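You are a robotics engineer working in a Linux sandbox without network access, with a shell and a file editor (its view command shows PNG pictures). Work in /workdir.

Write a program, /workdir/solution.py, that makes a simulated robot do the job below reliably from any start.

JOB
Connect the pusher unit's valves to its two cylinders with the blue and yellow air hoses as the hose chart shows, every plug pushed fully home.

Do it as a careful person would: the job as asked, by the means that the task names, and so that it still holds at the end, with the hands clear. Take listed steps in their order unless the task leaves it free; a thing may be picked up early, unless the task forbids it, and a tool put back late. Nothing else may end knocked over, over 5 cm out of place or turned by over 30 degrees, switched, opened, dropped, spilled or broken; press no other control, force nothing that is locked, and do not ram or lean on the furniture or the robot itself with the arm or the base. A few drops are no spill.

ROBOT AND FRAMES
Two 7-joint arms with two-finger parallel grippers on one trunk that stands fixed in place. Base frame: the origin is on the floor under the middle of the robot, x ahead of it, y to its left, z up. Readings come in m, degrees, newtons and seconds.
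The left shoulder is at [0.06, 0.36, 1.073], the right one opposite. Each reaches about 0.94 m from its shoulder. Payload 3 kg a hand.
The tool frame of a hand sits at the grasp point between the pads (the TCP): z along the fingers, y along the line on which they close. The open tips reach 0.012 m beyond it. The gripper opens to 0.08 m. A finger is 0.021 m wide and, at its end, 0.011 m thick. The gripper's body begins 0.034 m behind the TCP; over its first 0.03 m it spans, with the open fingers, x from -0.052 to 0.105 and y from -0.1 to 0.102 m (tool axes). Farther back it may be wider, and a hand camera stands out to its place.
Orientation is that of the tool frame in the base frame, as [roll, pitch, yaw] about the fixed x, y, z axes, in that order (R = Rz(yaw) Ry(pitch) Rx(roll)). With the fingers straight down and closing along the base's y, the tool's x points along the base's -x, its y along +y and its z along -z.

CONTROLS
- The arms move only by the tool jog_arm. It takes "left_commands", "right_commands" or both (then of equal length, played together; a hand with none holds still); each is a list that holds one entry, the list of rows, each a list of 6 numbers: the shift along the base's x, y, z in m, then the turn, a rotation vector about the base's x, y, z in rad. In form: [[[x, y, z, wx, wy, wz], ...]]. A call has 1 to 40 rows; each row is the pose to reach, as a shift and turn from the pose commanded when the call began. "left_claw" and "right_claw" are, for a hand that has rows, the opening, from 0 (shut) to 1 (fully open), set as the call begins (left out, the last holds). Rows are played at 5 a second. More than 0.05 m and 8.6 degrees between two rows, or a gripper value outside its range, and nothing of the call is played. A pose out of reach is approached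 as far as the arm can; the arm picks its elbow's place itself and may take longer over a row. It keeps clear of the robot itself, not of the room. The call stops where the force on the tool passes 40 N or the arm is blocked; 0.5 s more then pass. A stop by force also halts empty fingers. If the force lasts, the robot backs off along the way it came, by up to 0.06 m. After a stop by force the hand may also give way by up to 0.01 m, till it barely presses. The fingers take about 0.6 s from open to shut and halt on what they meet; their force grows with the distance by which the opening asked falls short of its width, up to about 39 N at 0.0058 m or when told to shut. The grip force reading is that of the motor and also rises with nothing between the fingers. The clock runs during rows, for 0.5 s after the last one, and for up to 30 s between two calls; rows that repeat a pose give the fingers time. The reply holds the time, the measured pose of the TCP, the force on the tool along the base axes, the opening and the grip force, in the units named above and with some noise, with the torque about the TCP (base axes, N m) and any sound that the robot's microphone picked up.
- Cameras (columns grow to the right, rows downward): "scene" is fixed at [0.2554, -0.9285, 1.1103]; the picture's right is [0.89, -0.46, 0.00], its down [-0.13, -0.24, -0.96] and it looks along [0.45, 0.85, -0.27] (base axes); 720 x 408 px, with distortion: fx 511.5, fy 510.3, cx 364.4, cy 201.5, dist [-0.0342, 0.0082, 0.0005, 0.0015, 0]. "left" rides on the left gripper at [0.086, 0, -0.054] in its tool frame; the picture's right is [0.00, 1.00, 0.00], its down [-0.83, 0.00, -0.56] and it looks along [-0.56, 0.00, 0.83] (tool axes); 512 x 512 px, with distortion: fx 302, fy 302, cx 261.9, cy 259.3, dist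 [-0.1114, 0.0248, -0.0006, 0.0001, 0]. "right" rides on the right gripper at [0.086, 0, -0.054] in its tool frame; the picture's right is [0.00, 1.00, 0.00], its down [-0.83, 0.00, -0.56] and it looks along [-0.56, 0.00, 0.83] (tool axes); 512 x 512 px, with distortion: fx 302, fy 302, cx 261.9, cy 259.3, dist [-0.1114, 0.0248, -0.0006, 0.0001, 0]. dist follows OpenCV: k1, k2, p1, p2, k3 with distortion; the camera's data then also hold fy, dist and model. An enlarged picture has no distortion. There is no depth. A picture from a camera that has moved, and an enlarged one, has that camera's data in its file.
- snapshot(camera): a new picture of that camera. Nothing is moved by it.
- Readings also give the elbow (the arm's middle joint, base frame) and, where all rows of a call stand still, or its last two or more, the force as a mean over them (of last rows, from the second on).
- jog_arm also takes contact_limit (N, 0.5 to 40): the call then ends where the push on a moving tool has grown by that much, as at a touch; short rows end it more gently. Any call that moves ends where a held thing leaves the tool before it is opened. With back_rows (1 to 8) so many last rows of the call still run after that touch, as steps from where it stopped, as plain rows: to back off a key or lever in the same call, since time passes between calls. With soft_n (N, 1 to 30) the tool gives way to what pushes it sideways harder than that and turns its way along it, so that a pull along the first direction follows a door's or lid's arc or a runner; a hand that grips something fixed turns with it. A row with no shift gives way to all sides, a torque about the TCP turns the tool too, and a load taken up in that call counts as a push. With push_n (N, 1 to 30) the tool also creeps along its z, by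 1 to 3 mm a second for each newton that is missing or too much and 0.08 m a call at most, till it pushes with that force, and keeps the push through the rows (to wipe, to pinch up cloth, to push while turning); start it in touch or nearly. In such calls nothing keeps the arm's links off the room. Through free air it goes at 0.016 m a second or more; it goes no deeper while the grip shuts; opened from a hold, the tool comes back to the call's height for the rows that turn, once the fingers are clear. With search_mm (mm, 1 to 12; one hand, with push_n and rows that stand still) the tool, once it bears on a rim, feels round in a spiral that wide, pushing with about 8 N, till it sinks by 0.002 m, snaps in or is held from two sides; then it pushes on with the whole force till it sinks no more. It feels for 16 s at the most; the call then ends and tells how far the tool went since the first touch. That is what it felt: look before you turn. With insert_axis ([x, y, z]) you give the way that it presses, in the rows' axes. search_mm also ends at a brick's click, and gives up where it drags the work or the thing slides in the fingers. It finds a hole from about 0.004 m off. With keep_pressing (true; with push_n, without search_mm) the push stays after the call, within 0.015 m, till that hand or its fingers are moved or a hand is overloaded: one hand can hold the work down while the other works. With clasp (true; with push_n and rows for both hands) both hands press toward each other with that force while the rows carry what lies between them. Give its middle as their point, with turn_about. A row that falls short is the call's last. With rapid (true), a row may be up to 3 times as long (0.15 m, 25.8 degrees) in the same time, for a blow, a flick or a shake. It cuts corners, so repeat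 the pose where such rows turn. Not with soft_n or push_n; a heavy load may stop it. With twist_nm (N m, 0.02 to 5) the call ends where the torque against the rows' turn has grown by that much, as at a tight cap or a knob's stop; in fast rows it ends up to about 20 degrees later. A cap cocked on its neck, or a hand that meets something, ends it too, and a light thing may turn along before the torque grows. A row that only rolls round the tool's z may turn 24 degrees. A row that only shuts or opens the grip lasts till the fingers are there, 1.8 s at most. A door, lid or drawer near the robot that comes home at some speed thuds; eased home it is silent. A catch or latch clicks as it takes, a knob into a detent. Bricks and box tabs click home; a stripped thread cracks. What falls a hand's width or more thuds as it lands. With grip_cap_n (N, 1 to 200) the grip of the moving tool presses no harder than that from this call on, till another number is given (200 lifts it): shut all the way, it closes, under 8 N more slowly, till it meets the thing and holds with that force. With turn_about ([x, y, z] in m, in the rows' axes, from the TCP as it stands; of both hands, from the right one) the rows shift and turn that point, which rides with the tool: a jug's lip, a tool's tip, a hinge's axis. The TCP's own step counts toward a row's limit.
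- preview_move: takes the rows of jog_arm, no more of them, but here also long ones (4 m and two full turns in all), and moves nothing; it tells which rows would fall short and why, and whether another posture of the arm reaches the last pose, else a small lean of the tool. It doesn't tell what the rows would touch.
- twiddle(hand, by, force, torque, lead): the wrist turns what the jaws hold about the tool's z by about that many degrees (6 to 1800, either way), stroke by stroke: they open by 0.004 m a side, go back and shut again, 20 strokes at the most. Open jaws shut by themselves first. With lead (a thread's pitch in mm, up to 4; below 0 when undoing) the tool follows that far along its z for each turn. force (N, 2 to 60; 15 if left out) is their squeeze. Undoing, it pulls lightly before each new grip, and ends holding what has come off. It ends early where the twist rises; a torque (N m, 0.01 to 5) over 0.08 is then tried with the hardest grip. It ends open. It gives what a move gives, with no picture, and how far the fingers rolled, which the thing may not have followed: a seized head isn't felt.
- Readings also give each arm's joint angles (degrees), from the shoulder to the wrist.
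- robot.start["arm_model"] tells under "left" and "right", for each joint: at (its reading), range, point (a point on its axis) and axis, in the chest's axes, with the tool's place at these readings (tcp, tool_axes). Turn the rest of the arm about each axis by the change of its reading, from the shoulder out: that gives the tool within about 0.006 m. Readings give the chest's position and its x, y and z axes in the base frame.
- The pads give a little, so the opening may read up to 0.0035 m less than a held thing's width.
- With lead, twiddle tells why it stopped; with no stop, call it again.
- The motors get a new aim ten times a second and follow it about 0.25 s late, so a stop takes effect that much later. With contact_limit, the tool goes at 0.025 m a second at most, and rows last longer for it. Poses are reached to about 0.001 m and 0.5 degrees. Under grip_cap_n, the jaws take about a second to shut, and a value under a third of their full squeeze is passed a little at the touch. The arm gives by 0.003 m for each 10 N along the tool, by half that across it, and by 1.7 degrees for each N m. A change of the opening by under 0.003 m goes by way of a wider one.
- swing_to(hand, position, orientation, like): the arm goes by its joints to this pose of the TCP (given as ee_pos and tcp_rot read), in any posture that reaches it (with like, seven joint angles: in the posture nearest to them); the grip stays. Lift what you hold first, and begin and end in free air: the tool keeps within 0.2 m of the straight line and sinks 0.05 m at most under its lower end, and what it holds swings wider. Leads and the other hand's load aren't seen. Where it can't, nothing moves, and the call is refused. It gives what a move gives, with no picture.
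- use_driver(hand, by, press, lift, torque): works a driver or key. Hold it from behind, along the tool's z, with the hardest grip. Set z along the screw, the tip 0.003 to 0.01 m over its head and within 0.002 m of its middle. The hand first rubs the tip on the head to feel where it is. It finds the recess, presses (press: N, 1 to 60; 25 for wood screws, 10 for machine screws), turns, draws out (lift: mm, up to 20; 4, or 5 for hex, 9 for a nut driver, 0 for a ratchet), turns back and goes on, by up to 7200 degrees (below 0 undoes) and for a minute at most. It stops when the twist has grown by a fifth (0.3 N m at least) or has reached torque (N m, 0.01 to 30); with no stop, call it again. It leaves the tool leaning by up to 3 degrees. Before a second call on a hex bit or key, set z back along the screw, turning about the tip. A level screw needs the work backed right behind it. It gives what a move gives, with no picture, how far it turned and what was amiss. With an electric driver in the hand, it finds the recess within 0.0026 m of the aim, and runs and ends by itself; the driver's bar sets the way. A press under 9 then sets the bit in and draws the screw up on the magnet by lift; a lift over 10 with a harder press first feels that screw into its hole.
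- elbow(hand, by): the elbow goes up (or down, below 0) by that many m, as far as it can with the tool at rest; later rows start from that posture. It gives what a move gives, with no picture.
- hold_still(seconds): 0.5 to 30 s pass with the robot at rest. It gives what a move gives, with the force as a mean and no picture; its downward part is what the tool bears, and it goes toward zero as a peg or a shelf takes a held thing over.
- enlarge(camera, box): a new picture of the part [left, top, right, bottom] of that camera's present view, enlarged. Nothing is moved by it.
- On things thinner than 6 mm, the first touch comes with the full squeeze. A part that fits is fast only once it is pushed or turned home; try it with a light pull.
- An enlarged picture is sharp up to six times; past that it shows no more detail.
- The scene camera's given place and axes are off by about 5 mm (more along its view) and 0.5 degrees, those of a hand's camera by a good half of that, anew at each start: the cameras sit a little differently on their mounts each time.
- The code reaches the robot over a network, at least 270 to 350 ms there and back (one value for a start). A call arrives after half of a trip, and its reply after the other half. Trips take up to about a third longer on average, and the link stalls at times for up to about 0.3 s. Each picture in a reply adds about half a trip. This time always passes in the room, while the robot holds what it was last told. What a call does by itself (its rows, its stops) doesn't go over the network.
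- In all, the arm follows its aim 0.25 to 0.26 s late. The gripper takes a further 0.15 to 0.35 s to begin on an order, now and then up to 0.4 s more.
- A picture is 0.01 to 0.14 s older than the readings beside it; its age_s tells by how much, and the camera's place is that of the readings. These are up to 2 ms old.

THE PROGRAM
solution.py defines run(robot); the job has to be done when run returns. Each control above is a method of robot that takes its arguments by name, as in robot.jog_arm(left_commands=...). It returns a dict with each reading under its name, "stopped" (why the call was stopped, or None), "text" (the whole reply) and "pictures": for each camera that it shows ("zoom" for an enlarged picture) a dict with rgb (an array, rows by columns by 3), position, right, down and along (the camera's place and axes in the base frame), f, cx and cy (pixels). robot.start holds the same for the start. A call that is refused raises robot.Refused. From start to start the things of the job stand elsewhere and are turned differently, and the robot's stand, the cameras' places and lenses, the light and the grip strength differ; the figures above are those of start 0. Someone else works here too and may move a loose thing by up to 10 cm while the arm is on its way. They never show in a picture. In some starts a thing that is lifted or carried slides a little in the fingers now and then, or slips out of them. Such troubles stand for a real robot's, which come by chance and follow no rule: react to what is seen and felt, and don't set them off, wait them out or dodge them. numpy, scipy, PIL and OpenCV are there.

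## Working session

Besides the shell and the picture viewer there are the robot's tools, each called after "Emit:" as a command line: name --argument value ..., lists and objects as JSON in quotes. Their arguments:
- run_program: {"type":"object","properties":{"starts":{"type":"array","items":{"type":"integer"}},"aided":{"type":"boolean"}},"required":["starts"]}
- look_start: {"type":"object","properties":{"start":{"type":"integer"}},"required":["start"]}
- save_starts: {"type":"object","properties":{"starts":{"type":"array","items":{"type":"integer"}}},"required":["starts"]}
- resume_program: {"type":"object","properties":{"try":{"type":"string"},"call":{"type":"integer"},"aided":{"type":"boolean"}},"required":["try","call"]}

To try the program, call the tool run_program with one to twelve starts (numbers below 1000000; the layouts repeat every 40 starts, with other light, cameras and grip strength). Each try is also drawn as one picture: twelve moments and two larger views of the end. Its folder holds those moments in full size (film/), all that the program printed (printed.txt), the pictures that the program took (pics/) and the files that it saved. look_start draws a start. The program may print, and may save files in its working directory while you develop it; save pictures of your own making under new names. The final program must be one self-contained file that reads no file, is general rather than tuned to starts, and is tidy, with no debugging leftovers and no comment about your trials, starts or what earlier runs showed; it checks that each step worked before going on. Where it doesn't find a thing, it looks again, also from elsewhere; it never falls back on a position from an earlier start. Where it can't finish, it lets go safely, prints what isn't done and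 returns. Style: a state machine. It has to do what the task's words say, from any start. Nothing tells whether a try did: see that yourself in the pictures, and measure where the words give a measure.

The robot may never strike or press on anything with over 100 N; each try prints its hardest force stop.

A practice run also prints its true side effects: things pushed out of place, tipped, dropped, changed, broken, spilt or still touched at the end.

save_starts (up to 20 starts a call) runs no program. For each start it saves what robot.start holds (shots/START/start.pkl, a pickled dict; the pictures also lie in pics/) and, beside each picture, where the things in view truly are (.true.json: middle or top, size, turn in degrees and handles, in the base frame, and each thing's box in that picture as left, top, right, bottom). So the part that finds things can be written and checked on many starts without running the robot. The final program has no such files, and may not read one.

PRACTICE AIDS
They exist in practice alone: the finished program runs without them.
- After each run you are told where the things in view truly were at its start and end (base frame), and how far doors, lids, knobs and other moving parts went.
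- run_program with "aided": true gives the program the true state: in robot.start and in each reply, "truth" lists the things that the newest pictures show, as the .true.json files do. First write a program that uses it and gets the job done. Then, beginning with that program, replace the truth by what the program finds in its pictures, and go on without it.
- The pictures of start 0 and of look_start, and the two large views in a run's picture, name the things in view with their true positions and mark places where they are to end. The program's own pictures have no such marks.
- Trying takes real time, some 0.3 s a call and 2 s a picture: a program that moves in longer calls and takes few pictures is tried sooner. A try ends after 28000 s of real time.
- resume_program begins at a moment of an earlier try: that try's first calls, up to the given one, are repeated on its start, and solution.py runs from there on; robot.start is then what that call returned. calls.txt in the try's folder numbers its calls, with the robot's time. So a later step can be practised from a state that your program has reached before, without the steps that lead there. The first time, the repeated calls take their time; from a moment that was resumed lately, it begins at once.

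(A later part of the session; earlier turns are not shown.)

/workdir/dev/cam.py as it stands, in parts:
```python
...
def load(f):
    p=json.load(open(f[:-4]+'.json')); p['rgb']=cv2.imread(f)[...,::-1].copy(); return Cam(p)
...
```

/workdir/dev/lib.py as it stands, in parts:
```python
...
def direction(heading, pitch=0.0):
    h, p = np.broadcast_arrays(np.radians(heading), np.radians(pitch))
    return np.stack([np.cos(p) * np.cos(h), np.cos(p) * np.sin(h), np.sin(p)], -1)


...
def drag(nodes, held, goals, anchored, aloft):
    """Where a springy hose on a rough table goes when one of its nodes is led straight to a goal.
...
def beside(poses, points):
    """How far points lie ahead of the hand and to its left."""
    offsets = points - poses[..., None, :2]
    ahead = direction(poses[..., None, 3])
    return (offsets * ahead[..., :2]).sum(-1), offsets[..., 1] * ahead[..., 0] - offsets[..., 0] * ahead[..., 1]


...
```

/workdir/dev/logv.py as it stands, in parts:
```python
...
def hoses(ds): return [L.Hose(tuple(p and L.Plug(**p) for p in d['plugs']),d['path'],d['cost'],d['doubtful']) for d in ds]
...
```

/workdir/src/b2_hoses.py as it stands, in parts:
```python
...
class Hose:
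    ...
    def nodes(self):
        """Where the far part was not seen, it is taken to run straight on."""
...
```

```bash
cd /workdir; cp /tmp/sol_keep.py solution.py; ls runs | cut -d_ -f1 | uniq -c | tr '\n' ' '; echo; python3 - <<'EOF'
import glob,pickle,collections
for r in sorted(set(d.split('/')[1][:3] for d in glob.glob('runs/*/log.pkl'))):
    c=collections.Counter(); fmt=set()
    for f in glob.glob(f'runs/{r}_*/log.pkl'):
        try: LOG,V=pickle.load(open(f,'rb'))
        except Exception as e: fmt.add(str(e)[:30]); continue
        for e in LOG:
            if e[0]=='step': c[e[1]]+=1; fmt.add(len(e))
            if e[0]=='survey' and e[2]: fmt.add(tuple(e[2][0].keys()))
    print(r,dict(c),fmt)
EOF
sed -n 1,140p src/b2_hoses.py
```

```text
      1 002       1 004       1 005       1 006       1 007       1 008       6 009       1 010       2 011       8 012       1 013       1 014       8 015      10 016       1 017       1 018       2 019       4 020       8 021       1 022       2 023       2 024       8 025       1 026       1 027       1 028       1 029      12 030       1 031       8 032       1 033       1 034 
011 {'connect': 13, 'rake': 29, 'shift': 13} {8, ('plugs', 'path', 'cost', 'doubtful')}
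012 {'rake': 26, 'shift': 139, 'connect': 33, 'reseat': 2} {('plugs', 'path', 'cost', 'doubtful', 'burdens'), 8}
015 {'shift': 107, 'rake': 26, 'connect': 58, 'reseat': 2} {('plugs', 'path', 'cost', 'doubtful', 'burdens'), 8}
016 {'rake': 27, 'shift': 143, 'connect': 81} {('plugs', 'path', 'cost', 'doubtful', 'burdens'), 8}
017 {'connect': 1} {('plugs', 'path', 'cost', 'doubtful', 'burdens'), 8}
018 {'connect': 1} {('plugs', 'path', 'cost', 'doubtful', 'burdens'), 8}
019 {'connect': 4} {('plugs', 'path', 'cost', 'doubtful', 'burdens'), 8}
020 {'rake': 5, 'connectL': 17, 'connect': 15, 'shift': 5} {('plugs', 'path', 'cost', 'doubtful', 'burdens'), 8}
021 {'rake': 13, 'shift': 20, 'connectL': 32, 'connect': 31} {('plugs', 'path', 'cost', 'doubtful', 'burdens'), 8}
022 {'shift': 1, 'connectL': 1} {('plugs', 'path', 'cost', 'doubtful', 'burdens'), 8}
023 {'shift': 5, 'rake': 1, 'connectL': 2} {('plugs', 'path', 'cost', 'doubtful', 'burdens'), 8}
024 {} {('plugs', 'path', 'cost', 'doubtful', 'burdens')}
025 {'shift': 13, 'rake': 10, 'connectL': 32, 'connect': 32} {('plugs', 'path', 'cost', 'doubtful', 'burdens'), 8}
030 {'rake': 26, 'connectL': 48, 'connect': 48, 'shift': 41} {('plugs', 'path', 'cost', 'doubtful', 'burdens'), 8}
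031 {'connectL': 1} {('plugs', 'path', 'cost', 'doubtful', 'burdens'), 8}
032 {'rake': 10, 'connectL': 33, 'shift': 13, 'connect': 31} {('plugs', 'path', 'cost', 'doubtful', 'burdens'), 8}

# ---------------------------------------------------------------- finding plugs

@dataclass
class Plug:
    """front is the middle of the barrel's front face; heading and pitch (degrees) point to the stem's tip."""
    colour: int
    front: np.ndarray
    heading: float
    pitch: float = 0.0
    quality: float = 0.0
    port: str = None

    @property
    def frame(self):
        return Frame(self.front, turn("z", self.heading) @ turn("y", -self.pitch))

    def along(self, distance):
        return self.front + np.multiply.outer(distance, direction(self.heading, self.pitch))

    def moved(self, motion):
        axis = motion.R @ direction(self.heading, self.pitch)
        return Plug(self.colour, motion.outer(self.front), np.degrees(np.arctan2(axis[1], axis[0])),
                    np.degrees(np.arcsin(np.clip(axis[2], -1, 1))), self.quality)


def barrel_outline(view, plug, count=56):
    """Points on the barrel's outline in this view, in the plug's frame, and the outward normals in the picture."""
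    angles = np.linspace(0, 2 * np.pi, 32, endpoint=False)
    rims = np.concatenate([np.c_[np.full(32, -back), radius * np.cos(angles), radius * np.sin(angles)]
                           for back, radius in ((0, BARREL_R), (SHOULDER, BARREL_R), (BARREL, NECK_R))])
    pixels = view.project(plug.frame.outer(rims))
    hull = cv2.convexHull(pixels.astype(np.float32), returnPoints=False).ravel()
    hull = np.r_[hull, hull[0]]
    run = np.r_[0, np.cumsum(np.linalg.norm(np.diff(pixels[hull], axis=0), axis=1))]
    stations = (np.arange(count) + 0.5) / count * run[-1]
    points = np.stack([np.interp(stations, run, rims[hull, k]) for k in range(3)], -1)
    edge = view.project(plug.frame.outer(points))
    tangent = np.roll(edge, -1, 0) - np.roll(edge, 1, 0)
    normals = tangent[:, ::-1] * [1, -1] / (np.linalg.norm(tangent, axis=1, keepdims=True) + 1e-9)
    return points, normals * np.sign(((edge - edge.mean(0)) * normals).sum())


def outline_contrast(views, plug, places, axes, band):
    """For each trial pose near the plug's: how much more colour lies just inside its outline than just outside."""
    total, weight = np.zeros(len(places)), 1e-6
    for view in views:
        points, normals = barrel_outline(view, plug)
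        seen = sample(view.clear, view.project(plug.frame.outer(points))) > 0.99
        if seen.mean() < 0.5:
            continue
        pixels = view.project(places[:, None] + np.einsum("bij,nj->bni", axes, points[seen]))
        reach = max(band / view.pixel_size(plug.front), 2.0)
        for share in (0.3, 0.65, 1.0):
            offset = share * reach * normals[seen]
            mask = view.masks[plug.colour]
            total += (sample(mask, pixels - offset) - sample(mask, pixels + offset)).sum(1)
            weight += seen.sum()
    return total / weight


def fit_plug(views, plug, spread, band=0.003, rounds=7, trials=160):
    """Moves the plug till its outline fits the views. spread: how far to search along, across and up (m),
    and in heading and pitch (degrees)."""
    rng = np.random.default_rng(0)
    pivot = SHOULDER / 2
    root = np.diag(np.array(spread, float))
    for k in range(rounds):
        noise = rng.standard_normal((trials // 2, 5)) @ root
        steps = np.r_[noise, -noise]
        angles = np.c_[-plug.pitch - steps[:, 4], plug.heading + steps[:, 3]]
        axes = Rotation.from_euler("yz", angles, degrees=True).as_matrix()
        middles = plug.along(-pivot) + steps[:, :3] @ turn("z", plug.heading).T
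        contrast = outline_contrast(views, plug, middles + pivot * axes[:, :, 0], axes, band * 0.87 ** k)
        elite = steps[np.argsort(-contrast)[:trials // 8]]
        step = elite.mean(0)
        root = np.r_[elite - step, 0.7 * step[None].repeat(len(elite), 0)] / np.sqrt(len(elite))
        root = np.linalg.qr(root, mode="r")
        middle = plug.along(-pivot) + turn("z", plug.heading) @ step[:3]
        heading, pitch = wrap(plug.heading + step[3]), plug.pitch + step[4]
        plug = Plug(plug.colour, middle + pivot * direction(heading, pitch), heading, pitch)
    plug.quality = outline_contrast(views, plug, plug.front[None], plug.frame.R[None], band)[0]
    return plug


def fit_held_plug(view, plug):
    """How a plug sits between the fingers, seen from behind: sideways, up and in pitch, by its outline's edges."""
    points, normals = barrel_outline(view, plug, 72)
    rgb = cv2.GaussianBlur(view.rgb.astype(np.float32), (0, 0), 1.0)
    inward = normals / view.pixel_size(plug.front)
    pivot = np.array([-SHOULDER / 2, 0, 0])
    best = np.zeros(3)
    for scale in (1.0, 0.3):
        steps = best + scale * box_corners(np.linspace(-0.0024, 0.0024, 13), np.linspace(-0.005, 0.005, 31),
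                                           np.linspace(-15, 15, 21))
        axes = Rotation.from_euler("y", -steps[:, 2:], degrees=True).as_matrix()
        moved = np.einsum("bij,nj->bni", axes, points - pivot) + pivot + np.c_[0 * steps[:, 0], steps[:, :2]][:, None]
        pixels = view.project(plug.frame.outer(moved))
        inner, outer = (sample(rgb, pixels + side * 0.0004 * scale ** 0.5 * inward) for side in (-1, 1))
        edge = np.linalg.norm(inner - outer, axis=-1) / (np.linalg.norm(inner + outer, axis=-1) / 2 + 30)
        coloured = sample(view.masks[plug.colour], pixels - 0.0012 * inward)
        score = (np.tanh(edge / 0.35) * (0.3 + 0.7 * coloured)).mean(1)
        k = np.argmax(score - 8 * np.abs(steps[:, 1]) - 0.003 * np.abs(steps[:, 2]))
        best = steps[k]
    middle = plug.frame.outer(pivot + [0, *best[:2]])
    pitch = plug.pitch + best[2]
    return Plug(plug.colour, middle - pivot[0] * direction(plug.heading, pitch), plug.heading, pitch, score[k])


class Volume:
    """For each cell of the space over the table and each colour: how badly a hose there would fit the views."""
    ORIGIN = np.array([-0.32, -0.48, TABLE + TUBE_R])
    CELL = np.array([0.0015, 0.0015, 0.003])
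    SHAPE = (232, 640, 30)
    UNSEEN = 0.9

    def __init__(self, views):
        nx, ny, nz = self.SHAPE
        coarse = np.stack(np.meshgrid(np.arange(nx // 4) * 4 + 1.5, np.arange(ny // 4) * 4 + 1.5, [0.0],
                                      indexing="ij"), -1)[:, :, 0]
        total = np.zeros((nz, nx, ny, 3), np.float32)
        for view in views:
            own = [cv2.GaussianBlur(mask, (0, 0), 1.0) for mask in view.masks]
            costs = [-np.log(0.1 + 0.9 * np.maximum(own[c], 0.35 * own[1 - c])) for c in (BLUE, YELLOW)]
            layers = (np.dstack(costs + [np.ones_like(view.clear)]) * view.clear[..., None]).astype(np.float32)
            for z in range(nz):
                pixels = view.project(self.ORIGIN + (coarse + [0, 0, z]) * self.CELL).astype(np.float32)
                total[z] += cv2.remap(layers, cv2.resize(pixels, (ny, nx)), None, cv2.INTER_LINEAR)
        self.cost = [(total[..., c] + 0.15 * self.UNSEEN) / (total[..., 2] + 0.15) for c in (BLUE, YELLOW)]

    def at(self, colour, points):
        cells = np.round((points - self.ORIGIN) / self.CELL).astype(int)
        kept = np.clip(cells, 0, np.array(self.SHAPE) - 1)
        return np.where((cells == kept).all(-1), self.cost[colour][kept[..., 2], kept[..., 0], kept[..., 1]], 2.3)


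def plug_template(heading):
    """Weights around a barrel's front, seen from above: colour on the barrel and its tube, none beside and ahead."""
    ticks = np.arange(-30, 31) * Volume.CELL[0]
    x, y = np.meshgrid(ticks, ticks, indexing="ij")
```

```bash
cd /workdir; sed -n 140,355p src/b2_hoses.py; cat > dev/moves.py <<'EOF'
# collects before / step / after of all tidying steps
import os; os.environ['OMP_NUM_THREADS']='1'
import sys,glob,pickle; sys.path.insert(0,'/workdir/dev')
from logv import *
from itertools import permutations
D=[]
for f in sorted(glob.glob('runs/*/log.pkl')):
    run=f.split('/')[1]
    if int(run[:3])<12: continue
    LOG,_=pickle.load(open(f,'rb')); last=None; pend=None; n=0; seq=[]
    for e in LOG:
        if e[0]=='survey': last=e
        if e[0]=='step': seq.append((last,e))
    seq.append((last,None))
    for n,((s0,st),(s1,_)) in enumerate(zip(seq,seq[1:])):
        A,B=hoses(s0[2]),hoses(s1[2])
        if len(A)!=4: continue
        NA=[h.nodes() for h in A]; NB=[h.nodes() for h in B]; after=[None]*4
        for c in (0,1):
            ia=[i for i,h in enumerate(A) if h.colour==c]; ib=[i for i,h in enumerate(B) if h.colour==c]+[None,None]
            def d(i,j):
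                if j is None: return 0.5,None
                o=[(np.linalg.norm(NA[i][:,:2]-b[:,:2],axis=1).mean()*(0.2 if i==st[2] else 1),k) for k,b in enumerate((NB[j],NB[j][::-1]))]; v,k=min(o); return v,(NB[j],NB[j][::-1])[k]
            best=min(permutations(ib,len(ia)),key=lambda p:sum(d(i,j)[0] for i,j in zip(ia,p)))
            for i,j in zip(ia,best):
                if j is not None: after[i]=(d(i,j)[1],all(B[j].plugs),B[j].doubtful)
        D.append(dict(run=run,n=n,kind=st[1],k=st[2],node=st[3],grip=st[4],goal=st[5],port=st[6],before=np.array(NA),ports=[h.ports for h in A],sure=[all(h.plugs) and not h.doubtful for h in A],after=after))
pickle.dump(D,open('dev/moves.pkl','wb')); print(len(D))
EOF
python3 dev/moves.py
```

```text
    x, y = np.meshgrid(ticks, ticks, indexing="ij")
    c, s, _ = direction(heading)
    along, across = x * c + y * s, np.abs(y * c - x * s)
    parts = [(0.45, -0.022, -0.002, 0.003, 0.006), (0.35, -0.028, -0.001, 0, 0.003), (0.2, -0.042, -0.032, 0, 0.002),
             (-0.35, -0.024, 0, 0.0095, 0.0125), (-0.35, 0.004, 0.011, 0, 0.006), (-0.2, -0.041, -0.034, 0.0055, 0.009)]
    template = np.zeros(x.shape, np.float32)
    for weight, back, ahead, inner, outer in parts:
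        part = (along > back) & (along < ahead) & (across >= inner) & (across < outer)
        template += weight * part / part.sum()
    return template


def filled_ports(views):
    """The ports from which a barrel is seen to stick out."""
    filled = set()
    for name, (_, colour) in PORTS.items():
        barrel = Plug(colour, port_place(name), 0.0).along(np.linspace(-0.008, -0.026, 5))
        seen = np.array([sample(view.clear, view.project(barrel)) for view in views])
        coloured = np.array([sample(view.masks[colour], view.project(barrel)) for view in views])
        if np.median((seen * coloured).sum(0) / (seen.sum(0) + 0.15)) > 0.45:
            filled.add(name)
    return filled


def find_plugs(views, volume, bench, colour):
    """Everything that looks like a plug of this colour, in a port or not, the best first."""
    headings, levels = np.arange(0, 360, 12), (1, 3, 6, 9)
    templates = [plug_template(heading) for heading in headings]
    match = np.array([[cv2.filter2D(np.exp(-volume.cost[colour][z]), -1, template) for template in templates]
                      for z in levels]).reshape(-1, *Volume.SHAPE[:2])
    best, which = match.max(0), match.argmax(0)
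    peaks = np.argwhere((best >= cv2.dilate(best, np.ones((7, 7)))) & (best > 0.42))
    plugs = [Plug(colour, port_place(name), 0.0, quality=1.0, port=name) for name in PORTS
             if PORTS[name][1] == colour and name in bench.filled]
    guesses = []
    places = Volume.ORIGIN[:2] + Volume.CELL[:2] * peaks
    peaks = peaks[(bench.table_margin(places) > -0.008) | (np.abs(places[:, 1]) < 0.3)]
    for i, j in sorted(peaks.tolist(), key=lambda cell: -best[cell[0], cell[1]])[:16]:
        level, k = divmod(which[i, j], len(headings))
        guess = Plug(colour, Volume.ORIGIN + Volume.CELL * [i, j, levels[level] + 0.5], wrap(headings[k]))
        if guess.front[0] < 0.012 and all(np.linalg.norm(guess.along(-0.012) - plug.along(-0.012)) > 0.018
                                          for plug in plugs):
            guesses.append(guess)
    fits = [fit_plug(views, guess, (0.002, 0.0012, 0.002, 5, 4), rounds=6, trials=128) for guess in guesses]
    for plug in sorted(fits, key=lambda fit: -fit.quality):
        new = all(np.linalg.norm(plug.along(-0.012) - other.along(-0.012)) > 0.009
                  or abs(wrap(plug.heading - other.heading)) > 60 for other in plugs)
        taken = any(other.port and np.linalg.norm(plug.along(-0.012) - other.along(-0.016)) < 0.014 for other in plugs)
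        if new and not taken and plug.quality > 0.2:
            plugs.append(plug)
    return plugs


# ---------------------------------------------------------------- following hoses

# A hose is described by evenly spaced nodes. The first four and the last four lie on the plugs.
NODES, LINK = 35, 0.0122
PLUG_NODES = np.array([0.0064, -0.0058, -0.018, -BARREL])       # their places ahead of the barrel's front
GRIP_NODES = (2, NODES - 3)


@dataclass
class Hose:
    """path runs along the tube from the first plug; the second plug is None if it was not found."""
    plugs: tuple
    path: np.ndarray
    cost: float
    doubtful: bool = False      # another pairing of the plugs fits the views nearly as well
    burdens: tuple = ()         # for each crossing: the node, the other hose's index, the chance that it is on top

    @property
    def colour(self):
        return self.plugs[0].colour

    @property
    def ports(self):
        return tuple(plug and plug.port for plug in self.plugs)

    def reversed(self):
        return Hose(self.plugs[::-1], self.path[::-1], self.cost, self.doubtful)

    def contradicts(self, other):
        """Whether the other hose joins just one of this one's plugs to a different plug."""
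        if not all(self.plugs + other.plugs):
            return False
        return sum(np.linalg.norm(p.along(-0.012) - q.along(-0.012)) < 0.009
                   for p in self.plugs for q in other.plugs) == 1

    def nodes(self):
        """Where the far part was not seen, it is taken to run straight on."""
        first, second = self.plugs
        onward = self.path[-1] - self.path[-2]
        line = np.r_[first.along(PLUG_NODES[3:]), self.path[1:-1],
                     second.along(PLUG_NODES[3:]) if second else [self.path[-1] + 80 * onward]]
        run = np.r_[0, np.cumsum(np.linalg.norm(np.diff(line, axis=0), axis=1))]
        stations = np.linspace(0, run[-1], NODES - 6) if second else LINK * np.arange(NODES - 3)
        tube = np.stack([np.interp(stations, run, line[:, k]) for k in range(3)], -1)
        return np.concatenate([first.along(PLUG_NODES[:3]), tube] + ([second.along(PLUG_NODES[2::-1])] if second else []))


TRACE_STEP = 0.006


def best_per_cell(cells, cost, keep):
    """Indices of the cheapest states in each cell, so many at the most."""
    key = np.round(cells).astype(np.int64) @ (1009 ** np.arange(cells.shape[1]))
    order = np.lexsort((cost, key))
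    first = np.r_[True, np.diff(key[order]) != 0]
    rank = np.arange(len(order)) - np.maximum.accumulate(np.where(first, np.arange(len(order)), 0))
    return order[rank < keep]


def follow_tube(volume, plug, others):
    """Beam search along the tube: the best way to each of the other plugs at a hose's length, and the best
    way with no plug at its end."""
    bends = np.array([(a, b) for a in (-28, -17, -10, -6, -2.5, 0, 2.5, 6, 10, 17, 28) for b in (-6, 0, 6)], float)
    bend_cost = 0.25 * (bends[:, 0] / 12) ** 2 + 0.06 * (bends[:, 1] / 6) ** 2
    shifts = np.array([[0, y, z] for y in (-0.0015, 0, 0.0015) for z in (-0.002, 0, 0.002)])
    paths = plug.frame.outer(shifts + [-BARREL, 0, 0])[:, None]
    angles = np.tile([plug.heading + 180.0, -0.5 * plug.pitch], (len(paths), 1))
    cost = np.zeros(len(paths))
    full = round(TUBE / TRACE_STEP)
    hoses, loose = {}, None
    for n in range(1, full + 4):
        parent = np.repeat(np.arange(len(paths)), len(bends))
        angles = (angles[:, None] + bends).reshape(-1, 2)
        points = paths[parent, -1] + TRACE_STEP * direction(angles[:, 0], angles[:, 1])
        lying = points[:, 2] < Volume.ORIGIN[2]
        points[lying, 2], angles[lying, 1] = Volume.ORIGIN[2], 0.0
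        height = points[:, 2] - Volume.ORIGIN[2]
        cost = ((cost[:, None] + bend_cost).ravel() + volume.at(plug.colour, points)
                + 2.0 * height + (0.0 if plug.port else np.minimum(12 * height, 0.06)))
        kept = np.flatnonzero(cost < cost.min() + 9)
        kept = kept[best_per_cell(np.c_[points / [0.002, 0.002, 0.004], angles / [5, 12]][kept], cost[kept], 1)]
        kept = kept[best_per_cell(points[kept, :2] / 0.012, cost[kept], 60)]
        kept = kept[np.argsort(cost[kept])[:500]]
        paths, angles, cost = np.concatenate([paths[parent[kept]], points[kept, None]], 1), angles[kept], cost[kept]
        given_up = cost[0] + 0.55 * (full - n) + 14
        if n <= full and (loose is None or given_up < loose.cost):
            loose = Hose((plug, None), paths[0], given_up)
        if cost[0] > 40:
            break
        if n < full - 3:
            continue
        for k, other in enumerate(others):
            gap = np.linalg.norm(paths[:, -1] - other.along(-BARREL), axis=1)
            total = (cost * full / n + (gap / 0.004) ** 2 + (wrap(angles[:, 0] - other.heading) / 25) ** 2
                     + ((n - full) * TRACE_STEP / 0.007) ** 2)
            if k not in hoses or total.min() < hoses[k].cost:
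                hoses[k] = Hose((plug, other), paths[total.argmin()], total.min())
    return [hose for hose in hoses.values() if hose.cost < 45] + [loose]


def crossings(views, hose, other):
    """The nodes at which the hose crosses the other one, and the chance that it lies underneath."""
    lines = [np.stack([np.interp(np.arange(0, NODES - 1, 0.125), np.arange(NODES), axis) for axis in each.nodes().T], -1)
             for each in (hose, other)]
    gaps, nearest = cKDTree(lines[1][:, :2]).query(lines[0][:, :2])
    for i in np.flatnonzero((gaps < 0.003) & (gaps <= minimum_filter1d(gaps, 41))):
        pieces = [line[max(at - 8, 0):at + 9] for line, at in zip(lines, (i, nearest[i]))]
        evidence = (lines[1][nearest[i], 2] - lines[0][i, 2]) / 0.004
        if hose.colour != other.colour:
            covered = [np.mean([(sample(view.masks[1 - each.colour] - view.masks[each.colour], view.project(piece))).max()
                                for view in views]) for each, piece in zip((hose, other), pieces)]
            evidence += 3 * (covered[0] - covered[1])
        yield round(i / 8), 0.5 + 0.5 * np.tanh(evidence)


def ways_from(volume, plug, plugs, filled):
    """The hoses that may start at this plug. A finished one can only lead to the partner port."""
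    finished = [other for other in plugs if other.port and PARTNER[other.port] in filled]
    if not any(plug is other for other in finished):
        return follow_tube(volume, plug, [other for other in plugs
                                          if not any(other is taken for taken in finished + [plug])])
    partners = [other for other in finished if other.port == PARTNER[plug.port]]
    *traced, loose = follow_tube(volume, plug, partners)
    return traced or [Hose((plug, partners[0]), loose.path, 45.0, doubtful=True) if partners else loose]


def find_hoses(views, bench):
    """The two hoses of each colour that explain the views best; fewer if they are not to be seen."""
    volume = Volume(views)
    found = []
    for colour in (BLUE, YELLOW):
        plugs = find_plugs(views, volume, bench, colour)[:14]
        options = [hose for plug in plugs for hose in ways_from(volume, plug, plugs, bench.filled)]
        for hose in options:
            hose.cost += sum(25 * max(0.6 - (plug.quality if plug else 0.3), 0) for plug in hose.plugs)
        options = [hose for hose in options if hose.cost < 44 or hose.ports[0]]
        choices = [(hose.cost + 55, [hose]) for hose in options]
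        for a, b in combinations(options, 2):
            if all(np.linalg.norm(p.along(-0.012) - q.along(-0.012)) > 0.009
                   for p in a.plugs for q in b.plugs if p and q):
                shared = (cKDTree(a.path).query(b.path)[0] < 0.0035).sum()
                choices.append((a.cost + b.cost + 0.7 * shared, [a, b]))
        choices = [(cost - 100 * sum(bool(port) for hose in hoses for port in hose.ports), hoses)
                   for cost, hoses in choices]
        best_cost, best = min(choices, key=lambda choice: choice[0], default=(0, []))
        for hose in best:
            hose.doubtful |= any(hose.contradicts(other) for cost, hoses in choices if cost < best_cost + 7
                                 for other in hoses)
        found += [hose.reversed() if hose.ports[1] and not hose.ports[0] else hose for hose in best]
    for hose in found:
        hose.burdens = [(node, j, above) for j, other in enumerate(found) if other is not hose
                        for node, above in crossings(views, hose, other)]
    return found


def still_there(view, hose, node):
    """Whether the view shows the hose's colour along the piece around this node."""
    piece = hose.nodes()[max(node - 4, 1):min(node + 5, NODES - 1)]
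    pixels = view.project(piece)
    seen = sample(view.clear, pixels) > 0.5
    slack = 2 * int(0.003 / view.pixel_size(piece.mean(0))) + 1
    colour = sample(cv2.dilate(view.masks[hose.colour], np.ones((slack, slack))), pixels[seen])
    return not seen.any() or np.mean(colour > 0.5) > 0.6
1122
```

```bash
cd /workdir; cat > dev/t20.py <<'EOF'
import os; os.environ['OMP_NUM_THREADS']='1'
import sys,pickle; sys.path.insert(0,'/workdir/dev')
import lib as L, numpy as np
D=pickle.load(open('dev/moves.pkl','rb'))
def cases():
    for d in D:
        lay=d['before'][...,:2]
        if d['kind']=='rake':
            g=d['grip'][None]; ln=np.linalg.norm(d['goal'][:2]-d['grip'][:2]); hits=[]
            for j,line in enumerate(lay):
                ahead,left=L.beside(g,line); swept=(np.abs(left)<0.0125)&(ahead<0.006*(d['k']==j)-0.001); depth=np.where(swept,ahead+ln+0.009,-1)[0]
                if depth.max()>0: h=depth.argmax(); hits.append((j,h,line[h]-depth[h]*L.direction(g[0,3])[:2]))
            for j,h,e in hits: yield d,j,h,e,0,len(hits)
        elif d['kind']=='shift': yield d,d['k'],d['node'],d['goal'][:2],7,1
def rows():
    for d,j,h,e,aloft,nh in cases():
        if d['ports'][j][0] or not d['sure'][j]: continue
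        a=d['after'][j]; line=d['before'][j,:,:2]
        if a is not None and (not a[1] or a[2]): continue
        if a is not None and np.linalg.norm(a[0][h,:2]-line[h])<0.3*np.linalg.norm(e-line[h]) : continue
        yield d,j,h,e,aloft,nh,line,None if a is None else a[0][:,:2]
if __name__=='__main__':
    R=list(rows())
    for kind in ('rake','shift'):
        for sl in (0.12,0.15,0.18,0.22,0.3):
            L.SLACK_LENGTH=sl; E=[]
            for d,j,h,e,aloft,nh,line,a in R:
                if d['kind']!=kind or a is None: continue
                p=L.drag(line,np.array([h]),e[None],False,aloft)[0]; E.append([np.linalg.norm(p-a,axis=1)[[0,-1]].mean(),*(p-a)[[0,-1],0]])
            E=np.array(E)*1000; print(kind,sl,len(E),'end err med/mean',np.median(E[:,0]).round(1),E[:,0].mean().round(1),'outward surprise 50/90/97/max',np.percentile(E[:,1:],[50,90,97,100]).round(0))
    L.SLACK_LENGTH=0.15; out=[]
    for d,j,h,e,aloft,nh,line,a in R:
        p=L.drag(line,np.array([h]),e[None],False,aloft)[0]
        s=(p-a)[[0,-1],0] if a is not None else np.array([1,1.])
        out.append((s.max(),d['run'],d['n'],d['kind'],nh,'held',h,'mv',(1000*(e-line[h])).round(),'pred ends',(1000*(p-line)[[0,-1],0]).round(),'act',None if a is None else (1000*(a-line)[[0,-1],0]).round(),'x0',(1000*line[[0,-1],0]).round()))
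    for o in sorted(out,key=lambda o:-o[0])[:45]: print('%.0f'%(1000*o[0]),*o[1:])
EOF
python3 dev/t20.py
```

```text
rake 0.12 192 end err med/mean 20.8 25.3 outward surprise 50/90/97/max [11. 55. 74. 98.]
rake 0.15 192 end err med/mean 16.6 20.1 outward surprise 50/90/97/max [ 8. 44. 58. 86.]
rake 0.18 192 end err med/mean 14.8 16.8 outward surprise 50/90/97/max [ 3. 34. 47. 75.]
rake 0.22 192 end err med/mean 16.2 18.5 outward surprise 50/90/97/max [-2. 23. 42. 68.]
rake 0.3 192 end err med/mean 21.1 24.7 outward surprise 50/90/97/max [-10.  13.  36.  51.]
shift 0.12 265 end err med/mean 5.4 13.5 outward surprise 50/90/97/max [  1.  14.  51. 244.]
shift 0.15 265 end err med/mean 5.3 12.6 outward surprise 50/90/97/max [  1.  13.  44. 240.]
shift 0.18 265 end err med/mean 5.5 12.4 outward surprise 50/90/97/max [  0.  10.  41. 235.]
shift 0.22 265 end err med/mean 5.6 12.9 outward surprise 50/90/97/max [  0.  10.  31. 227.]
shift 0.3 265 end err med/mean 5.8 13.6 outward surprise 50/90/97/max [  0.  12.  32. 215.]
1000 012_start11 21 shift 1 held 11 mv [ 2. 12.] pred ends [-10. -12.] act None x0 [ -94. -169.]
1000 032_start54 0 rake 3 held 13 mv [-68.  -6.] pred ends [-34.   2.] act None x0 [ -63. -200.]
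240 012_start9 26 shift 1 held 14 mv [ 29. -15.] pred ends [-23.   3.] act [ 135. -237.] x0 [-177.  -29.]
146 012_start8 2 shift 1 held 17 mv [-17. -54.] pred ends [-41. -27.] act [-187.  108.] x0 [  -8. -149.]
137 012_start9 25 shift 1 held 15 mv [26. -7.] pred ends [1. 4.] act [ 196. -133.] x0 [-225.  -44.]
97 012_start9 27 shift 1 held 9 mv [24. 29.] pred ends [ 12. -11.] act [ 104. -108.] x0 [-266.  -41.]
86 030_start49 1 rake 3 held 18 mv [-41.  26.] pred ends [2. 2.] act [-12. -85.] x0 [-200.  -98.]
85 025_start18 0 rake 3 held 21 mv [-70.  -3.] pred ends [  3. -17.] act [ -46. -102.] x0 [-120. -119.]
82 016_start24 1 shift 1 held 2 mv [  5. 155.] pred ends [12.  2.] act [-70. -55.] x0 [-103.  -84.]
80 016_start26 4 rake 2 held 19 mv [-68.  27.] pred ends [-2.  1.] act [ 19. -79.] x0 [-133. -105.]
80 012_start11 18 shift 1 held 23 mv [ 18. -95.] pred ends [-33. -29.] act [-112.   41.] x0 [-131. -103.]
75 030_start46 0 rake 2 held 20 mv [-103.   -7.] pred ends [-19. -38.] act [ -50. -113.] x0 [ -38. -108.]
74 016_start27 0 rake 2 held 11 mv [-74.  -9.] pred ends [-59.   2.] act [-88. -73.] x0 [-57. -85.]
74 012_start9 6 shift 1 held 14 mv [-56.  34.] pred ends [-0.  1.] act [ 31. -74.] x0 [-162. -117.]
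72 016_start22 7 shift 1 held 13 mv [-81. -56.] pred ends [-66.  14.] act [-138.  -40.] x0 [-113. -101.]
70 023_start24 1 rake 3 held 18 mv [-107.   20.] pred ends [-16. -20.] act [-69. -91.] x0 [-93. -59.]
65 021_start37 0 rake 3 held 21 mv [-84.  -3.] pred ends [  8. -28.] act [  4. -93.] x0 [-182.  -68.]
61 012_start4 4 rake 2 held 22 mv [-88.  74.] pred ends [ 12. -37.] act [ -3. -98.] x0 [-234.  -52.]
60 016_start28 3 rake 2 held 23 mv [-58.  14.] pred ends [ -3. -58.] act [   0. -118.] x0 [-189.  -41.]
60 032_start54 0 rake 3 held 23 mv [-67.  -6.] pred ends [17.  7.] act [ 19. -53.] x0 [-176. -180.]
60 016_start28 0 rake 2 held 19 mv [-81.  25.] pred ends [ 2. -2.] act [-40. -61.] x0 [ -22. -139.]
59 020_start32 0 rake 2 held 26 mv [-40. -18.] pred ends [  6. -20.] act [ -6. -80.] x0 [-235. -112.]
57 025_start34 1 rake 3 held 20 mv [-151.   -3.] pred ends [-28. -78.] act [ -61. -136.] x0 [-23. -26.]
57 025_start4 1 shift 1 held 32 mv [ -48. -205.] pred ends [-20. -59.] act [-77. -64.] x0 [-140. -128.]
56 012_start9 18 shift 1 held 2 mv [ 48. -10.] pred ends [57.  4.] act [ 1. -2.] x0 [-241. -156.]
55 012_start9 23 shift 1 held 13 mv [-24. -12.] pred ends [-14.   1.] act [-68.   2.] x0 [-108. -198.]
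52 032_start48 5 rake 1 held 4 mv [-54.   9.] pred ends [-69.  -2.] act [-72. -55.] x0 [-72.  -2.]
52 016_start28 3 rake 2 held 4 mv [-83.  20.] pred ends [-106.   -5.] act [-101.  -57.] x0 [ -63. -155.]
52 025_start29 1 rake 2 held 14 mv [-137.    8.] pred ends [-66. -17.] act [-118.  -28.] x0 [-28. -45.]
52 016_start24 0 rake 3 held 15 mv [-44. -16.] pred ends [4. 1.] act [-48. -47.] x0 [-114. -125.]
52 030_start41 0 rake 2 held 29 mv [-138.    7.] pred ends [   7. -167.] act [ -44. -166.] x0 [-80. -18.]
51 030_start51 0 rake 3 held 11 mv [-45.   5.] pred ends [-19.   3.] act [-70.  -4.] x0 [-131. -179.]
51 016_start26 5 shift 1 held 12 mv [-28. -40.] pred ends [-11.   8.] act [-41. -43.] x0 [-148. -143.]
50 015_start4 3 rake 2 held 22 mv [-80.  42.] pred ends [  8. -29.] act [ 16. -79.] x0 [-202.  -82.]
49 012_start6 1 rake 4 held 12 mv [-110.   11.] pred ends [-85.   7.] act [-97. -42.] x0 [ -36. -108.]
48 015_start9 0 rake 4 held 17 mv [-162.   -6.] pred ends [-61. -55.] act [ -78. -104.] x0 [-34. -32.]
48 021_start37 0 rake 3 held 11 mv [-64.  -2.] pred ends [-15.   6.] act [-59. -41.] x0 [-144. -107.]
47 025_start8 5 rake 1 held 27 mv [-48.  -1.] pred ends [ -3. -59.] act [-50. -69.] x0 [ -7. -73.]
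47 016_start23 8 rake 2 held 20 mv [-57.  45.] pred ends [ -1. -11.] act [-48. -44.] x0 [-193.  -52.]
47 020_start30 0 rake 4 held 12 mv [-115.    8.] pred ends [-88.   6.] act [-83. -41.] x0 [  -3. -146.]
46 016_start20 0 rake 2 held 13 mv [-113.    6.] pred ends [-50. -14.] act [-96. -51.] x0 [-67. -32.]
46 015_start10 0 rake 3 held 19 mv [-125.    1.] pred ends [-10. -42.] act [-56. -82.] x0 [-84. -61.]
46 020_start30 0 rake 4 held 16 mv [-127.    8.] pred ends [-17. -17.] act [-63. -10.] x0 [-90. -41.]
45 016_start22 0 rake 3 held 9 mv [-110.  -11.] pred ends [-109.    9.] act [-86. -37.] x0 [-59. -82.]
45 030_start42 5 rake 2 held 21 mv [-119.   -3.] pred ends [-12. -56.] act [-57. -88.] x0 [-21. -56.]
```

```bash
cd /workdir; cat > dev/t21.py <<'EOF'
import os; os.environ['OMP_NUM_THREADS']='1'
import sys,pickle; sys.path.insert(0,'/workdir/dev')
import lib as L, numpy as np
D=pickle.load(open('dev/moves.pkl','rb'))
def predict(d,sl=0.19):
    L.SLACK_LENGTH=sl; lay=d['before'][...,:2]; P=lay.copy(); hits={}
    if d['kind']=='rake':
        g=d['grip'][None]; ln=np.linalg.norm(d['goal'][:2]-d['grip'][:2])
        for j,line in enumerate(lay):
            ahead,left=L.beside(g,line); swept=(np.abs(left)<0.0125)&(ahead<0.006*(d['k']==j)-0.001); depth=np.where(swept,ahead+ln+0.009,-1)[0]
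            if depth.max()>0 and not all(d['ports'][j]): h=depth.argmax(); hits[j]=(h,line[h]-depth[h]*L.direction(g[0,3])[:2])
    else: hits[d['k']]=(d['node'],d['goal'][:2])
    for j,(h,e) in hits.items(): P[j]=L.drag(lay[j],np.array([h]),e[None],bool(d['ports'][j][0]),7*(d['kind']=='shift'))[0]
    return P,hits
def shoves(lay,P,j,r=0.012):
    """per node of j: the rest of the way of other hoses' nodes that pass it"""
    out=np.zeros((35,2))
    for k in range(4):
        mv=P[k]-lay[k]; ln=np.linalg.norm(mv,axis=1)
        if k==j or ln.max()<1e-4: continue
        u=mv/(ln[:,None]+1e-9); off=lay[j][None]-lay[k][:,None]; al=(off*u[:,None]).sum(-1); ac=np.abs(off[...,0]*u[:,None,1]-off[...,1]*u[:,None,0])
        rest=np.where((ac<r*0.7)&(al>-r*0.7),np.clip(ln[:,None]-al+0.006,0,ln[:,None]),0)
        v=rest[...,None]*u[:,None]; a=rest.argmax(0); w=v[a,np.arange(35)]
        m=np.linalg.norm(w,axis=1)>np.linalg.norm(out,axis=1); out[m]=w[m]
    return out
def table():
    T=[]
    for d in D:
        if d['kind'] not in('rake','shift') or (d['kind']=='shift' and int(d['run'][:3])<20): continue
        P,hits=predict(d); lay=d['before'][...,:2]; k=d['k']; a=d['after'][k]
        if k in hits and a is not None and np.linalg.norm(a[0][hits[k][0],:2]-lay[k,hits[k][0]])<0.3*np.linalg.norm(hits[k][1]-lay[k,hits[k][0]]): continue
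        for j in range(4):
            a=d['after'][j]
            if d['ports'][j][0] or not d['sure'][j] or (a is not None and (not a[1] or a[2])): continue
            T.append(dict(d=d,j=j,hit=hits.get(j),line=lay[j],P=P[j],act=None if a is None else a[0][:,:2],sh=shoves(lay,P,j)))
    return T
if __name__=='__main__':
    T=table(); pickle.dump(T,open('/tmp/T.pkl','wb')); r=lambda v:(1000*np.array(v)).round().astype(int).tolist()
    U=[t for t in T if t['hit'] is None]; print(len(T),len(U),sum(np.abs(t['sh']).max()>0 for t in U))
    U.sort(key=lambda t:-1 if t['act'] is None else (t['act']-t['line'])[[1,-2],0].min())
    for t in U[:50]:
        b=np.linalg.norm(t['sh'],axis=1).argmax(); b2=t['sh'][:,0].argmin()
        print(t['d']['run'],t['d']['n'],t['d']['kind'],'act',None if t['act'] is None else r((t['act']-t['line'])[[1,-2],0]),'x0',r(t['line'][[1,-2],0]),'shove',b,r(t['sh'][b]),b2,r(t['sh'][b2]))
EOF
python3 dev/t21.py
```

```text
587 346 206
025_start29 1 rake act [-98, -5] x0 [-61, -71] shove 0 [-115, 6] 0 [-115, 6]
032_start54 0 rake act [-6, -94] x0 [-30, -55] shove 34 [-110, -7] 34 [-110, -7]
030_start46 0 rake act [-84, -14] x0 [-106, -119] shove 0 [-90, -6] 0 [-90, -6]
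020_start32 0 rake act [-64, -61] x0 [-92, -13] shove 25 [-34, -54] 25 [-34, -54]
012_start10 0 rake act [-9, -63] x0 [-174, -116] shove 34 [-80, -31] 34 [-80, -31]
015_start11 2 rake act [-62, -48] x0 [-145, -200] shove 0 [-60, 34] 0 [-60, 34]
021_start30 0 rake act [-58, -10] x0 [-126, -120] shove 0 [-60, 0] 0 [-60, 0]
012_start4 4 rake act [-57, -6] x0 [-151, -86] shove 3 [-77, 70] 3 [-77, 70]
015_start4 3 rake act [-55, -6] x0 [-147, -86] shove 4 [-66, 39] 4 [-66, 39]
016_start25 5 rake act [-52, -6] x0 [-111, -171] shove 0 [-59, 21] 0 [-59, 21]
030_start52 5 rake act [-4, -51] x0 [-119, -111] shove 34 [-88, 17] 34 [-88, 17]
015_start12 2 rake act [-49, -6] x0 [-114, -108] shove 1 [-77, 25] 1 [-77, 25]
015_start12 3 rake act [-41, 2] x0 [-133, -84] shove 0 [0, 0] 0 [0, 0]
030_start41 0 rake act [-40, -10] x0 [-130, -131] shove 0 [-42, 2] 0 [-42, 2]
012_start4 12 rake act [-19, -39] x0 [-110, -170] shove 33 [-40, -39] 34 [-41, -38]
021_start31 0 rake act [-36, -8] x0 [-134, -146] shove 0 [-41, 10] 0 [-41, 10]
020_start33 0 rake act [-35, -5] x0 [-137, -204] shove 0 [-40, 1] 0 [-40, 1]
015_start4 5 rake act [-2, -35] x0 [-163, -185] shove 22 [-40, -45] 22 [-40, -45]
012_start4 11 rake act [-34, -1] x0 [-162, -136] shove 6 [-52, -55] 6 [-52, -55]
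021_start35 2 rake act [-34, 12] x0 [-103, -181] shove 0 [-65, 7] 0 [-65, 7]
016_start27 7 rake act [-32, -23] x0 [-123, -101] shove 5 [-55, 1] 5 [-55, 1]
012_start4 11 rake act [-8, -31] x0 [-153, -175] shove 28 [-33, -66] 29 [-44, -29]
030_start45 9 shift act [-28, -30] x0 [-95, -197] shove 29 [-34, 120] 10 [-36, 118]
030_start45 10 shift act [-29, 15] x0 [-123, -227] shove 7 [-1, -168] 7 [-1, -168]
025_start23 6 rake act [-26, -27] x0 [-130, -22] shove 31 [-83, 5] 31 [-83, 5]
016_start24 9 rake act [-26, -12] x0 [-128, -115] shove 7 [-48, -4] 7 [-48, -4]
015_start10 1 rake act [-24, -15] x0 [-148, -144] shove 0 [-18, 14] 0 [-18, 14]
030_start46 0 rake act [-8, -24] x0 [-165, -183] shove 34 [-15, -1] 34 [-15, -1]
012_start7 14 rake act [-23, -24] x0 [-132, -91] shove 32 [-73, -35] 32 [-73, -35]
030_start45 0 shift act [-23, -12] x0 [-173, -16] shove 0 [0, 0] 0 [0, 0]
021_start30 4 rake act [-22, -14] x0 [-54, -198] shove 4 [-47, -5] 4 [-47, -5]
030_start49 1 rake act [-21, -5] x0 [-207, -93] shove 13 [-49, 33] 13 [-49, 33]
021_start39 0 rake act [-21, -12] x0 [-135, -23] shove 6 [-63, -11] 5 [-63, -8]
012_start4 4 rake act [-21, -9] x0 [-199, -139] shove 13 [-44, 58] 12 [-46, 56]
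015_start14 1 rake act [-19, -20] x0 [-124, -136] shove 34 [-58, 37] 34 [-58, 37]
012_start8 1 rake act [-16, -16] x0 [-65, -9] shove 24 [-49, -15] 24 [-49, -15]
023_start24 4 shift act [4, -16] x0 [-144, -198] shove 17 [24, -259] 4 [-4, -75]
016_start18 3 rake act [-8, -14] x0 [-137, -131] shove 4 [-18, 11] 4 [-18, 11]
032_start85 0 rake act [-14, -13] x0 [-173, -16] shove 14 [1, 1] 0 [0, 0]
021_start31 0 rake act [-13, -8] x0 [-170, -225] shove 0 [-6, 1] 0 [-6, 1]
032_start58 2 shift act [-13, 1] x0 [-148, -139] shove 8 [-23, -14] 8 [-23, -14]
015_start9 12 rake act [-13, -12] x0 [-149, -205] shove 7 [-48, 2] 7 [-48, 2]
030_start51 3 shift act [-11, -10] x0 [-183, -81] shove 0 [56, -93] 16 [0, 0]
021_start35 0 rake act [-11, -7] x0 [-79, -79] shove 0 [-30, -17] 0 [-30, -17]
012_start11 3 rake act [-5, -11] x0 [-54, -193] shove 5 [-30, 41] 5 [-30, 41]
030_start52 1 shift act [4, -11] x0 [-116, -104] shove 16 [93, -78] 0 [0, 0]
025_start28 1 shift act [-11, -5] x0 [-134, -24] shove 0 [24, -27] 7 [0, 0]
015_start12 8 rake act [-10, -3] x0 [-206, -161] shove 6 [-22, -6] 6 [-22, -6]
020_start30 1 shift act [-2, -10] x0 [-94, -187] shove 11 [43, -164] 0 [-15, -136]
015_start4 5 rake act [-3, -10] x0 [-142, -173] shove 31 [-47, -49] 34 [-49, -46]
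```

```bash
cd /workdir; cat > dev/t22.py <<'EOF'
import os; os.environ['OMP_NUM_THREADS']='1'
import sys,pickle; sys.path.insert(0,'/workdir/dev')
import lib as L, numpy as np
from scipy.optimize import minimize
T=pickle.load(open('/tmp/T.pkl','rb')); r=lambda v:(1000*np.array(v)).round().astype(int).tolist()
rows=[]
for t in T:
    if t['d']['kind']=='shift' and t['hit']: continue
    v=t['sh'].copy()
    if t['hit']:
        h,e=t['hit']; w=e-t['line'][h]
        if w[0]<v[h,0] or not v[h].any(): v[h]=w
    if not v.any(): continue
    for e,n in ((0,1),(1,33)):
        y=-(t['act']-t['line'])[n,0] if t['act'] is not None else (0.06 if e else 0.07)
        rows.append((t,v,np.abs(np.arange(35)-n),y,-(t['P']-t['line'])[n,0]))
V=np.array([x[1] for x in rows]); Dd=np.array([x[2] for x in rows]); Y=np.array([x[3] for x in rows]); PP=np.array([x[4] for x in rows]); rake=np.array([x[0]['d']['kind']=='rake' for x in rows])
def bound(p): return (np.interp(Dd,[0,8,16,24,33],p[:5])*np.maximum(-V[...,0],0)+p[5]*np.abs(V[...,1])).max(1)+p[6]/100
for q in (0.5,0.9,0.97):
    f=lambda p:np.mean(np.maximum(q*(Y-bound(p)),(q-1)*(Y-bound(p))))*1000
    p=min((minimize(f,np.array([1,1,1,.6,.3,.1,.5])+0.2*np.random.randn(7),method='Nelder-Mead',options=dict(maxiter=4000)) for _ in range(4)),key=lambda o:o.fun).x
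    print(q,p.round(2),len(Y),'resid top',r(np.sort(Y-bound(p))[-12:]))
p=np.array([1,1,1,.6,.35,.15,0.]); res=Y-bound(p); print(r(np.percentile(res,[10,50,75,90,97,99,100])))
for i in np.argsort(-res)[:16]:
    t=rows[i][0]; print(t['d']['run'],t['d']['n'],t['d']['kind'],'res',r(res[i]),'y',r(Y[i]),'pred',r(PP[i]),'hit',t['hit'] and (int(t['hit'][0]),r(t['hit'][1]-t['line'][t['hit'][0]])),'end',Dd[i].argmin(),'maxout',V[i,:,0].argmin(),r(V[i,V[i,:,0].argmin()]),'bow',r(np.abs(t['line'][17]-(t['line'][0]+t['line'][-1])/2).max()))
print('held shifts'); S=[t for t in T if t['d']['kind']=='shift' and t['hit'] and t['act'] is not None]
o=[]
for t in S:
    h,e=t['hit']; mv=e-t['line'][h]
    for n in (1,33): o.append(((t['P']-t['act'])[n,0],t['d']['run'],t['d']['n'],h,n,r(mv),'pred',r((t['P']-t['line'])[n]),'act',r((t['act']-t['line'])[n])))
o.sort(key=lambda x:-x[0]); print(len(o))
for x in o[:12]: print(r(x[0]),*x[1:])
EOF
python3 dev/t22.py
```

```text
0.5 [ 0.94  0.78  0.26  0.07 -0.09 -0.31 -0.01] 798 resid top [51, 54, 54, 55, 59, 60, 61, 64, 67, 67, 68, 70]
0.9 [ 1.17  1.14  0.61  0.34  0.37 -0.11  0.49] 798 resid top [20, 23, 23, 24, 24, 24, 24, 25, 27, 32, 32, 53]
0.97 [1.15 1.26 0.62 0.74 0.66 0.03 0.73] 798 resid top [5, 5, 5, 6, 6, 7, 9, 9, 12, 14, 17, 29]
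[-69, -22, -6, 1, 13, 21, 35]
020_start32 0 rake res 35 y 64 pred 0 hit None end 1 maxout 25 [-34, -54] bow 44
032_start55 4 rake res 29 y 112 pred 81 hit (28, [-82, 4]) end 33 maxout 28 [-82, 4] bow 35
015_start14 1 rake res 29 y 104 pred 96 hit (6, [-69, 41]) end 1 maxout 6 [-69, 41] bow 40
015_start4 6 rake res 29 y 93 pred 84 hit (24, [-57, -50]) end 33 maxout 24 [-57, -50] bow 45
032_start48 5 rake res 23 y 50 pred 2 hit (4, [-54, 9]) end 33 maxout 4 [-54, 9] bow 27
030_start41 0 rake res 22 y 161 pred 163 hit (29, [-138, 7]) end 33 maxout 29 [-138, 7] bow 15
015_start11 2 rake res 22 y 48 pred 0 hit None end 33 maxout 0 [-60, 34] bow 38
016_start18 6 rake res 22 y 89 pred 81 hit (30, [-64, 19]) end 33 maxout 30 [-64, 19] bow 33
015_start16 18 rake res 21 y 90 pred 87 hit (26, [-66, -22]) end 33 maxout 26 [-66, -22] bow 32
016_start18 3 rake res 20 y 45 pred 46 hit (28, [-23, -14]) end 33 maxout 28 [-23, -14] bow 73
025_start8 0 rake res 20 y 46 pred 5 hit (5, [-53, 4]) end 33 maxout 5 [-53, 4] bow 29
025_start8 5 rake res 19 y 46 pred 3 hit (27, [-48, -1]) end 1 maxout 27 [-48, -1] bow 26
020_start32 0 rake res 19 y 61 pred 0 hit None end 33 maxout 25 [-34, -54] bow 44
016_start25 5 rake res 19 y 108 pred 106 hit (7, [-85, 30]) end 1 maxout 7 [-85, 30] bow 26
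021_start37 9 rake res 18 y 43 pred 6 hit (4, [-53, 5]) end 33 maxout 4 [-53, 5] bow 28
025_start8 5 rake res 16 y 65 pred 64 hit (27, [-48, -1]) end 33 maxout 27 [-48, -1] bow 26
held shifts
96
54 025_start4 1 32 1 [-48, -205] pred [-15, -184] act [-69, -187]
45 020_start30 1 2 33 [25, -166] pred [-42, -128] act [-86, -130]
24 021_start38 3 2 33 [6, -159] pred [-57, -130] act [-81, -129]
21 030_start42 2 32 1 [12, 133] pred [6, 129] act [-15, 133]
21 020_start30 4 2 33 [-32, -196] pred [-47, -186] act [-67, -187]
18 030_start51 3 32 1 [71, -92] pred [5, -98] act [-13, -106]
14 025_start34 4 32 1 [58, -186] pred [-32, -169] act [-46, -174]
11 021_start37 1 32 1 [113, -96] pred [-9, -96] act [-20, -103]
10 030_start42 12 2 33 [-57, 83] pred [-25, 77] act [-35, 78]
8 030_start51 6 32 1 [-14, -34] pred [-16, -22] act [-24, -25]
7 030_start40 0 2 33 [18, 124] pred [-27, 108] act [-34, 113]
5 025_start4 1 32 33 [-48, -205] pred [-53, -206] act [-59, -206]
```

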